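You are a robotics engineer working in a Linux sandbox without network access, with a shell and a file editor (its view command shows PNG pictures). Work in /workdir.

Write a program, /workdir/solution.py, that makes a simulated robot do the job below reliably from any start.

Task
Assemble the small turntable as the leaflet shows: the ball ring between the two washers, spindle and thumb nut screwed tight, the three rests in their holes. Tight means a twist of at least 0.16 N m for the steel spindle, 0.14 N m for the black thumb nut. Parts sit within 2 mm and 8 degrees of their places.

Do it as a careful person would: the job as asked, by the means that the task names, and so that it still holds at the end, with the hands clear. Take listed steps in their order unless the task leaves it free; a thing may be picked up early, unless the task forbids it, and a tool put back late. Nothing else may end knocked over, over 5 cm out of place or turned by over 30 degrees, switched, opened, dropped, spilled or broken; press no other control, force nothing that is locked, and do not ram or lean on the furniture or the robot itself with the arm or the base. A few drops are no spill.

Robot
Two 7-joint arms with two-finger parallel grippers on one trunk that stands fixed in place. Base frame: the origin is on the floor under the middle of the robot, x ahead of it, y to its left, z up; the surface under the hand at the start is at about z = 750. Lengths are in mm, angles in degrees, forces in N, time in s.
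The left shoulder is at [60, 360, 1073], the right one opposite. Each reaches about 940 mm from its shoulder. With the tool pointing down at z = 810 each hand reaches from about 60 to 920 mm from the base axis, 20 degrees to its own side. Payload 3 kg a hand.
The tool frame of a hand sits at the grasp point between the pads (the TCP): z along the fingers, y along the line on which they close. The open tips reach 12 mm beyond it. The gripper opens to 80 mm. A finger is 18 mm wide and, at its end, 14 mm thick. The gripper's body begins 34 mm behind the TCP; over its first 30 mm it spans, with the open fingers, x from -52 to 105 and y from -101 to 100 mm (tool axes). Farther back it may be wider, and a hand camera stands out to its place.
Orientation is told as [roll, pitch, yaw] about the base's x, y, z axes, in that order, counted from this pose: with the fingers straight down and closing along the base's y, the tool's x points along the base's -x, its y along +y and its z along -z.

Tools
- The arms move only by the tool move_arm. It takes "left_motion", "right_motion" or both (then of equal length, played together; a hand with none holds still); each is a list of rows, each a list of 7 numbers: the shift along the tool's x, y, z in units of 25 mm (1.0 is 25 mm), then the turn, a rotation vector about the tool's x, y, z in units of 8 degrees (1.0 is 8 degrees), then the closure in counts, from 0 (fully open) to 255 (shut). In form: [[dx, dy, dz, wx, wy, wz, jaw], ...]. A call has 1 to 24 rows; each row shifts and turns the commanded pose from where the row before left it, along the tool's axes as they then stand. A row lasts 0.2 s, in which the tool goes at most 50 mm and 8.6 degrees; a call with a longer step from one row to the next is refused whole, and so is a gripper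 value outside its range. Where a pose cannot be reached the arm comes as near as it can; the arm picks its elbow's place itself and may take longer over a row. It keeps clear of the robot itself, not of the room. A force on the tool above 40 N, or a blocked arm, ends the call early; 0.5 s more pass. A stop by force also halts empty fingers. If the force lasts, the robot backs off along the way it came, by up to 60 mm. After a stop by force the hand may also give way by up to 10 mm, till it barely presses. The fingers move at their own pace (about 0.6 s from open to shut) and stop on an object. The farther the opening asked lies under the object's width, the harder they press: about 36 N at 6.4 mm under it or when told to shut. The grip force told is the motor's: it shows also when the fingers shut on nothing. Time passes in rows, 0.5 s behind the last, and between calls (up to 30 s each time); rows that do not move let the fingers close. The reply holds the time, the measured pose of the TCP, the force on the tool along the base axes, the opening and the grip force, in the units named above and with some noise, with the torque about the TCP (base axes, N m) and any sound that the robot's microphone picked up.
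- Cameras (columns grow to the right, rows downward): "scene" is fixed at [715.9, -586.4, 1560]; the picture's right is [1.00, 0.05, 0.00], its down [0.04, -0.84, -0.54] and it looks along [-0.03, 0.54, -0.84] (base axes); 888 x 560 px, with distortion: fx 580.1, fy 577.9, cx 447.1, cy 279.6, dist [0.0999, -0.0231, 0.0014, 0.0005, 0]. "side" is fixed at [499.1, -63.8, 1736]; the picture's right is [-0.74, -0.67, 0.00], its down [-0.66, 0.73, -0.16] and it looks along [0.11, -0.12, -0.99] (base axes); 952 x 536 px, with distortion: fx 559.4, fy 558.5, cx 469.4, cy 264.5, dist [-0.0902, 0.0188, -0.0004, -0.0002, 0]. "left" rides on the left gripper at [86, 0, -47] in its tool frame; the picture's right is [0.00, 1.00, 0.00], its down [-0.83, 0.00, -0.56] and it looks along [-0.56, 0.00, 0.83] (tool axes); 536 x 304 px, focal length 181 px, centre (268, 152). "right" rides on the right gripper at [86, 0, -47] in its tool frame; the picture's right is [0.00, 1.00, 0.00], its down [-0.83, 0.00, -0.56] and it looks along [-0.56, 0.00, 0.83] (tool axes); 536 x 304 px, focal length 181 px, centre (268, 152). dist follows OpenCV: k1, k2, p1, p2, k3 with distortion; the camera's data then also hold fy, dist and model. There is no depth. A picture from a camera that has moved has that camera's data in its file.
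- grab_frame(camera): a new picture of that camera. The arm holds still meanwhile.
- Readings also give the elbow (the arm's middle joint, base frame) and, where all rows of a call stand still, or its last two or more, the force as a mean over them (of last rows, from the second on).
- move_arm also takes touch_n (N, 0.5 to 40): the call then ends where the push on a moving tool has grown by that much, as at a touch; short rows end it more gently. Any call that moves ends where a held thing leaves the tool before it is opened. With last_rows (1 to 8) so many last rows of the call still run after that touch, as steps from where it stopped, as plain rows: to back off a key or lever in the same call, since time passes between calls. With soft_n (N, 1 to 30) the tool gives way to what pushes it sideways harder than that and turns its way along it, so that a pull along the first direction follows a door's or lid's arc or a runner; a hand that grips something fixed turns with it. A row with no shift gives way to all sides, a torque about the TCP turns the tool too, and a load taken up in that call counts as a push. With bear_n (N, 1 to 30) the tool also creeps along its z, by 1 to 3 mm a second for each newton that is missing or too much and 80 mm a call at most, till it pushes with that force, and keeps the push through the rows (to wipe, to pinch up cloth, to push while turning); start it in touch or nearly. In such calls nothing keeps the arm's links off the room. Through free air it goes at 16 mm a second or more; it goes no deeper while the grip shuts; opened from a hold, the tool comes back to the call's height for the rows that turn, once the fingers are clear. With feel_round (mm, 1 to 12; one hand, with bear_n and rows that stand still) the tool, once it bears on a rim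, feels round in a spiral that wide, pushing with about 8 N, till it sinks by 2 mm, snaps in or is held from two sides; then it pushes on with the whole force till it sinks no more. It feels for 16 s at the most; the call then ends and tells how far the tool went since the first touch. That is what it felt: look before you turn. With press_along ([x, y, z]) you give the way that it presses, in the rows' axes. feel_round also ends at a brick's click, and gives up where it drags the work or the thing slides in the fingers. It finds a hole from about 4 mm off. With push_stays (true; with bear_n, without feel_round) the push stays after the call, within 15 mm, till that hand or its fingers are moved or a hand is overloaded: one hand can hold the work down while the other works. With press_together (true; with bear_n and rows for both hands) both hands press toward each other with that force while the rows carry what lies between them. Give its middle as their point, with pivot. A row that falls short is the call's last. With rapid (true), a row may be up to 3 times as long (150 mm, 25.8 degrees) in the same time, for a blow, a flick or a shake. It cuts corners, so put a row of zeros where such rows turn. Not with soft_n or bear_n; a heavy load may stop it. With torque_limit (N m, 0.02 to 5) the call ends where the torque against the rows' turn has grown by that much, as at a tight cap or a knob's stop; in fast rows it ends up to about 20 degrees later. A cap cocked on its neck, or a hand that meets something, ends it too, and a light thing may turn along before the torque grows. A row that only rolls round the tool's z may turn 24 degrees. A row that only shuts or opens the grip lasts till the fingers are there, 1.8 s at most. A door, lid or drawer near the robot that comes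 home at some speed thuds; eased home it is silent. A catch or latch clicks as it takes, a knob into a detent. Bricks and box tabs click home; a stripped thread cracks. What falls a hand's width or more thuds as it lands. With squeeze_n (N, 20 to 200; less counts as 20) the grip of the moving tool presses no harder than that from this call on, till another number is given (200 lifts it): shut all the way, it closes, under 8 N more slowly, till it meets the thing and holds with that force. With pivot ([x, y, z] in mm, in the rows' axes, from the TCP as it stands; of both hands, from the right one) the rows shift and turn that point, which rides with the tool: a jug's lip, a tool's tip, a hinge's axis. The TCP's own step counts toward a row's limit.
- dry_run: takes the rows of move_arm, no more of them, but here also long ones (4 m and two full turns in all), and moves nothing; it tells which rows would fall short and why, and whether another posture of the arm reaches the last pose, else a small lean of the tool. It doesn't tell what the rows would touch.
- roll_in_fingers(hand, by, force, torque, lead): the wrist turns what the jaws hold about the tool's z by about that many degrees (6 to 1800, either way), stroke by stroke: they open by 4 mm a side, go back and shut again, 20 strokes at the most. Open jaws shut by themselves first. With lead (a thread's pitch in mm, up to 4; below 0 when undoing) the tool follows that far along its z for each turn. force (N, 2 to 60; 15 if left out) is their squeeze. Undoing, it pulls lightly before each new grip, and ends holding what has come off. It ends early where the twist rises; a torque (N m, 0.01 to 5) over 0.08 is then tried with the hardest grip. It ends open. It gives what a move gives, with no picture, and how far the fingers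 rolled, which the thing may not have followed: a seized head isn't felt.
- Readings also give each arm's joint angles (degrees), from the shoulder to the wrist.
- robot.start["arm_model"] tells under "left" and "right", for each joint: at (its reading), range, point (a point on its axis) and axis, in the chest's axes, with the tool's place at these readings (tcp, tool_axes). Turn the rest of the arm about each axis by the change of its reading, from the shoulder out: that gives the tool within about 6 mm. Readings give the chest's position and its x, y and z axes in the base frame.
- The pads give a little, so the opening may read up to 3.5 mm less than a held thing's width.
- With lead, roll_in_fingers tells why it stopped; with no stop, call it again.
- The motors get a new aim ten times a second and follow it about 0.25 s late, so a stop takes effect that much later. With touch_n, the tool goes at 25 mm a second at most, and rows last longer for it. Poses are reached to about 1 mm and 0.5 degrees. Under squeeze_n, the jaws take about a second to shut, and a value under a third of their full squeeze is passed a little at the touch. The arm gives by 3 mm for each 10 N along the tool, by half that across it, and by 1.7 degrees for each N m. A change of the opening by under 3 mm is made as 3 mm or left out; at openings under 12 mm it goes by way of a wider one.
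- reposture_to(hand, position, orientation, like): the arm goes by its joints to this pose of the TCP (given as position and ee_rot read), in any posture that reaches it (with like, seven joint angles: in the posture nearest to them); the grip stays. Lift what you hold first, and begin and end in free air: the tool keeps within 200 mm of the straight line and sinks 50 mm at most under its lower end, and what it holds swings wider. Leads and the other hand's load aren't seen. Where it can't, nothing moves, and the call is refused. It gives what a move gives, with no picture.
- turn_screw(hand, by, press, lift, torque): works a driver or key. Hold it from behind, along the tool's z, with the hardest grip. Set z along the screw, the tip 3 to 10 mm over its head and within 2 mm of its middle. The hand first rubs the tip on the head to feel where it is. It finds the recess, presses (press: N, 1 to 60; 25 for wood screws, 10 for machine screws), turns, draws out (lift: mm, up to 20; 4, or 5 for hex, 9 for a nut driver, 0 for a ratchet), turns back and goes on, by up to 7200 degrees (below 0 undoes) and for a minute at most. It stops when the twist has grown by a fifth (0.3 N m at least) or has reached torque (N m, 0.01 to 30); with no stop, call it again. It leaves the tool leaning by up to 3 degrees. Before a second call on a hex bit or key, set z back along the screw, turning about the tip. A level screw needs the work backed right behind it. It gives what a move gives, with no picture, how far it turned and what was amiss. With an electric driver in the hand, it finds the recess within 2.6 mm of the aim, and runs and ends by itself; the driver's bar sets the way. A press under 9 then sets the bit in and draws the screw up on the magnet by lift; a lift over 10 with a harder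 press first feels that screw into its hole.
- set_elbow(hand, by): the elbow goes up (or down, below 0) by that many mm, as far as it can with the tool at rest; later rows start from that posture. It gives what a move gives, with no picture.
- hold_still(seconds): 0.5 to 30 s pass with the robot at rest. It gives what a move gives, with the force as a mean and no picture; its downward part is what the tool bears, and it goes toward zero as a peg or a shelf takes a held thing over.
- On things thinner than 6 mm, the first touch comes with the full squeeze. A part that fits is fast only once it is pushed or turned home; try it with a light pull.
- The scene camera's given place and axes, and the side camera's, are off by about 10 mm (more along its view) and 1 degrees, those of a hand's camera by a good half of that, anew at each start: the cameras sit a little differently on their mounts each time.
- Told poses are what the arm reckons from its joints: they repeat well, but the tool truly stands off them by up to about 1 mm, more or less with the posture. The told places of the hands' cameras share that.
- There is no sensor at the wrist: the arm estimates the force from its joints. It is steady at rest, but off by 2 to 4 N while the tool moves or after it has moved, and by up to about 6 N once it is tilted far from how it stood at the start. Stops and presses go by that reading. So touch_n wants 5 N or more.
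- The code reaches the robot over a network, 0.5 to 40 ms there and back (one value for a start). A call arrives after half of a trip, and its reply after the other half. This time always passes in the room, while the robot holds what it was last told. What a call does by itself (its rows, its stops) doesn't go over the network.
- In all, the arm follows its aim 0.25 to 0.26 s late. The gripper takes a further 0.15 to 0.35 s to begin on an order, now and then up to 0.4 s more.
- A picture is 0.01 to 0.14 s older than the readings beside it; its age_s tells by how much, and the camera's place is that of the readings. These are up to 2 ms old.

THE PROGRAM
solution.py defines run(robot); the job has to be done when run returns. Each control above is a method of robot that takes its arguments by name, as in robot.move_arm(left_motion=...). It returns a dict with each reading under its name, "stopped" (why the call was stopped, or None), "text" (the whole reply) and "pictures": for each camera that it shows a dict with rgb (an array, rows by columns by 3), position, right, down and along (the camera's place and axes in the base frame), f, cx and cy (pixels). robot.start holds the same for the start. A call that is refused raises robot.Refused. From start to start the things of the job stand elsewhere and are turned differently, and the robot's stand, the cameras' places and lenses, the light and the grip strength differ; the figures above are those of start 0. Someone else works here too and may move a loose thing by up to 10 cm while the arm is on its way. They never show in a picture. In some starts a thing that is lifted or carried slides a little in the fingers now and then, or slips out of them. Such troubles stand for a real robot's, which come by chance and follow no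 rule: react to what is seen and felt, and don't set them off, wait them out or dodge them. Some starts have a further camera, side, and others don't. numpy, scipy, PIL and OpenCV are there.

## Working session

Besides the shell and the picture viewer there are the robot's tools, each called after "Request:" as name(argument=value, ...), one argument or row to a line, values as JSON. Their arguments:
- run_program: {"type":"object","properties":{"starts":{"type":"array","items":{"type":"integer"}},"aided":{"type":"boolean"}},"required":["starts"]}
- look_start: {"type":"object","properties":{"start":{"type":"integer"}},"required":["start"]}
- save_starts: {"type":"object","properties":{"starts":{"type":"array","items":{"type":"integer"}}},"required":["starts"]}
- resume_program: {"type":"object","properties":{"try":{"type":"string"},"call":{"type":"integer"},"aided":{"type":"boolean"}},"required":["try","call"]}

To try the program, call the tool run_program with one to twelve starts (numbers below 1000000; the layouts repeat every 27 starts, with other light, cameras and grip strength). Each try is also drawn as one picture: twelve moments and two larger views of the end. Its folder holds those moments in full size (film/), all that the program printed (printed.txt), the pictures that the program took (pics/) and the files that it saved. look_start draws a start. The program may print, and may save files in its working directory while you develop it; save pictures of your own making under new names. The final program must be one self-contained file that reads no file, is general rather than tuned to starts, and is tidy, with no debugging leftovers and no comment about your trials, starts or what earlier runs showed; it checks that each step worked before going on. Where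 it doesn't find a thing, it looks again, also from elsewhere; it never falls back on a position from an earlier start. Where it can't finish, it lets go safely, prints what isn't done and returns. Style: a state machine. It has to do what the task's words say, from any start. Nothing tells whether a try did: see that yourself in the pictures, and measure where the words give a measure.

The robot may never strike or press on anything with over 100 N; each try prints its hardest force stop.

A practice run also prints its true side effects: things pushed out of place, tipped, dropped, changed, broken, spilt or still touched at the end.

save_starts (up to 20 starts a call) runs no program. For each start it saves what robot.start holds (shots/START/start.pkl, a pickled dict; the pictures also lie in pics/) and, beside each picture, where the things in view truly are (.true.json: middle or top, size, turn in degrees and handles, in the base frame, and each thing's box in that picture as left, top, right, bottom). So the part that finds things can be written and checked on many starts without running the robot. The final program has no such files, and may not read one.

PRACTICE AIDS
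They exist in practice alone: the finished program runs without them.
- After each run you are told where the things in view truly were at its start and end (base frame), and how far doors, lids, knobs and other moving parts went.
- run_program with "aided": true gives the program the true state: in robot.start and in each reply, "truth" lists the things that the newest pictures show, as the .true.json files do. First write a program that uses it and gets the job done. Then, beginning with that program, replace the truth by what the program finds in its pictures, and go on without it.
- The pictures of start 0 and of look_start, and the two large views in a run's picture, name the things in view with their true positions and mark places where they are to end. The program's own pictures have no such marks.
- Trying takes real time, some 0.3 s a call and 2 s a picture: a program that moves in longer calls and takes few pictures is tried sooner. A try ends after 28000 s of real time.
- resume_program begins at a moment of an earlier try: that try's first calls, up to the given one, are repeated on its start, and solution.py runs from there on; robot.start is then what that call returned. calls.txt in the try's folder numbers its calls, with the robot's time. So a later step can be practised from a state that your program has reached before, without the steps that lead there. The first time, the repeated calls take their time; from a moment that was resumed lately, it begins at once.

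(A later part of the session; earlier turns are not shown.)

View /workdir/runs/066_start6015/film.png

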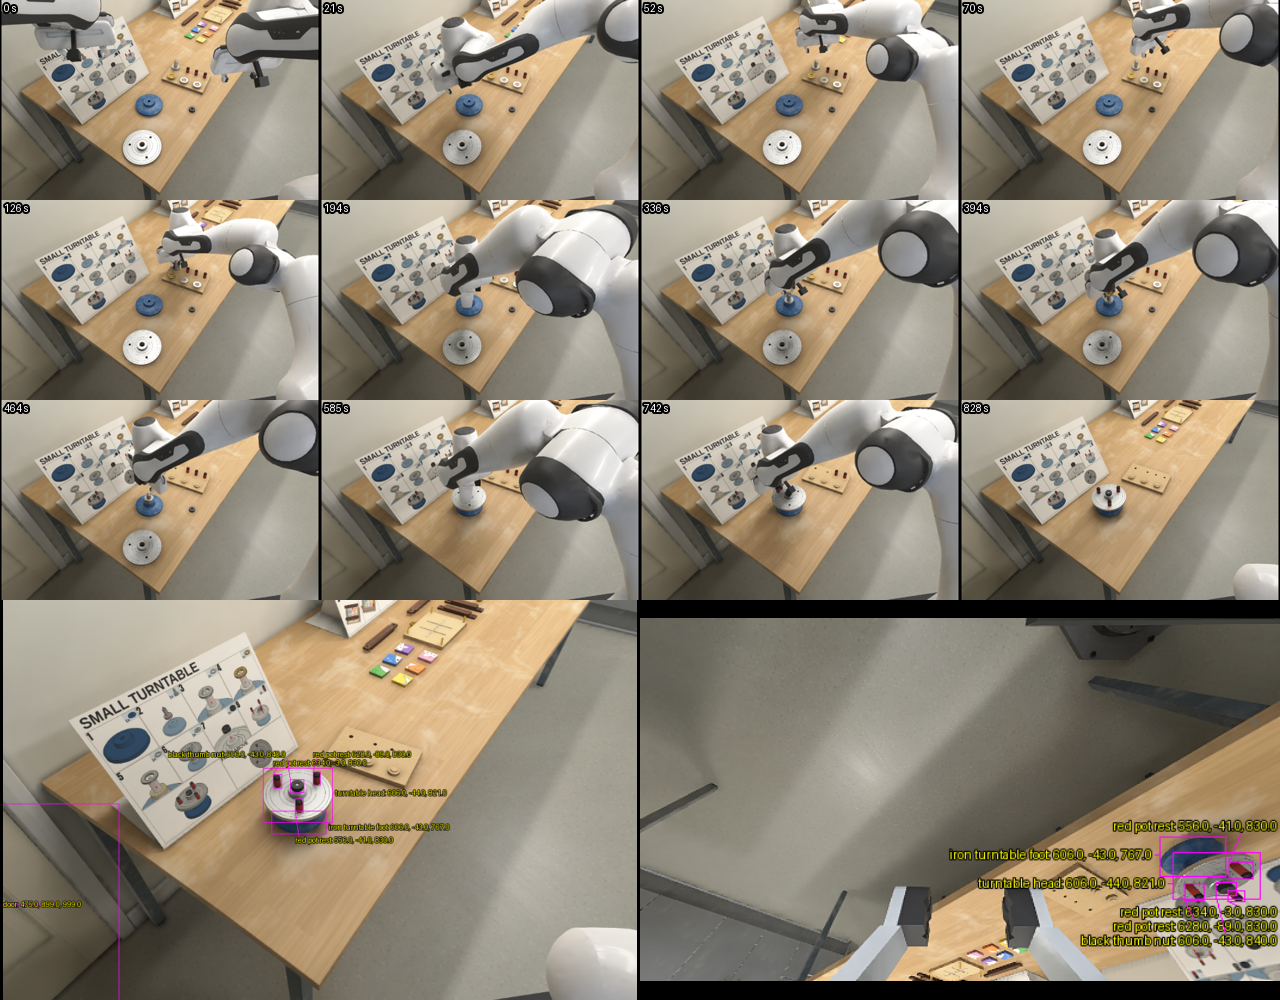

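```bash
cd /workdir; md5sum solution.py old/final_d.py runs/067_start6035/solution.py runs/066_start6012/solution.py; grep -H "slipped\|cut short\|Not finished" runs/06[67]_*/printed.txt; grep -c "open(\|pickle\|truth\|dev_" solution.py; grep -n "open(" solution.py
```

```text
8696bb6e3e75fd658120c89a5e99a7cc  solution.py
8696bb6e3e75fd658120c89a5e99a7cc  old/final_d.py
8696bb6e3e75fd658120c89a5e99a7cc  runs/067_start6035/solution.py
8696bb6e3e75fd658120c89a5e99a7cc  runs/066_start6012/solution.py
runs/066_start6015/printed.txt:The spindle has slipped out of the fingers.
runs/067_start6028/printed.txt:The head has slipped out of the fingers.
runs/067_start6030/printed.txt:The ring has slipped out of the fingers.
runs/067_start6030/printed.txt:The rest has slipped out of the fingers.
runs/067_start6030/printed.txt:The rest has slipped out of the fingers.
0
```

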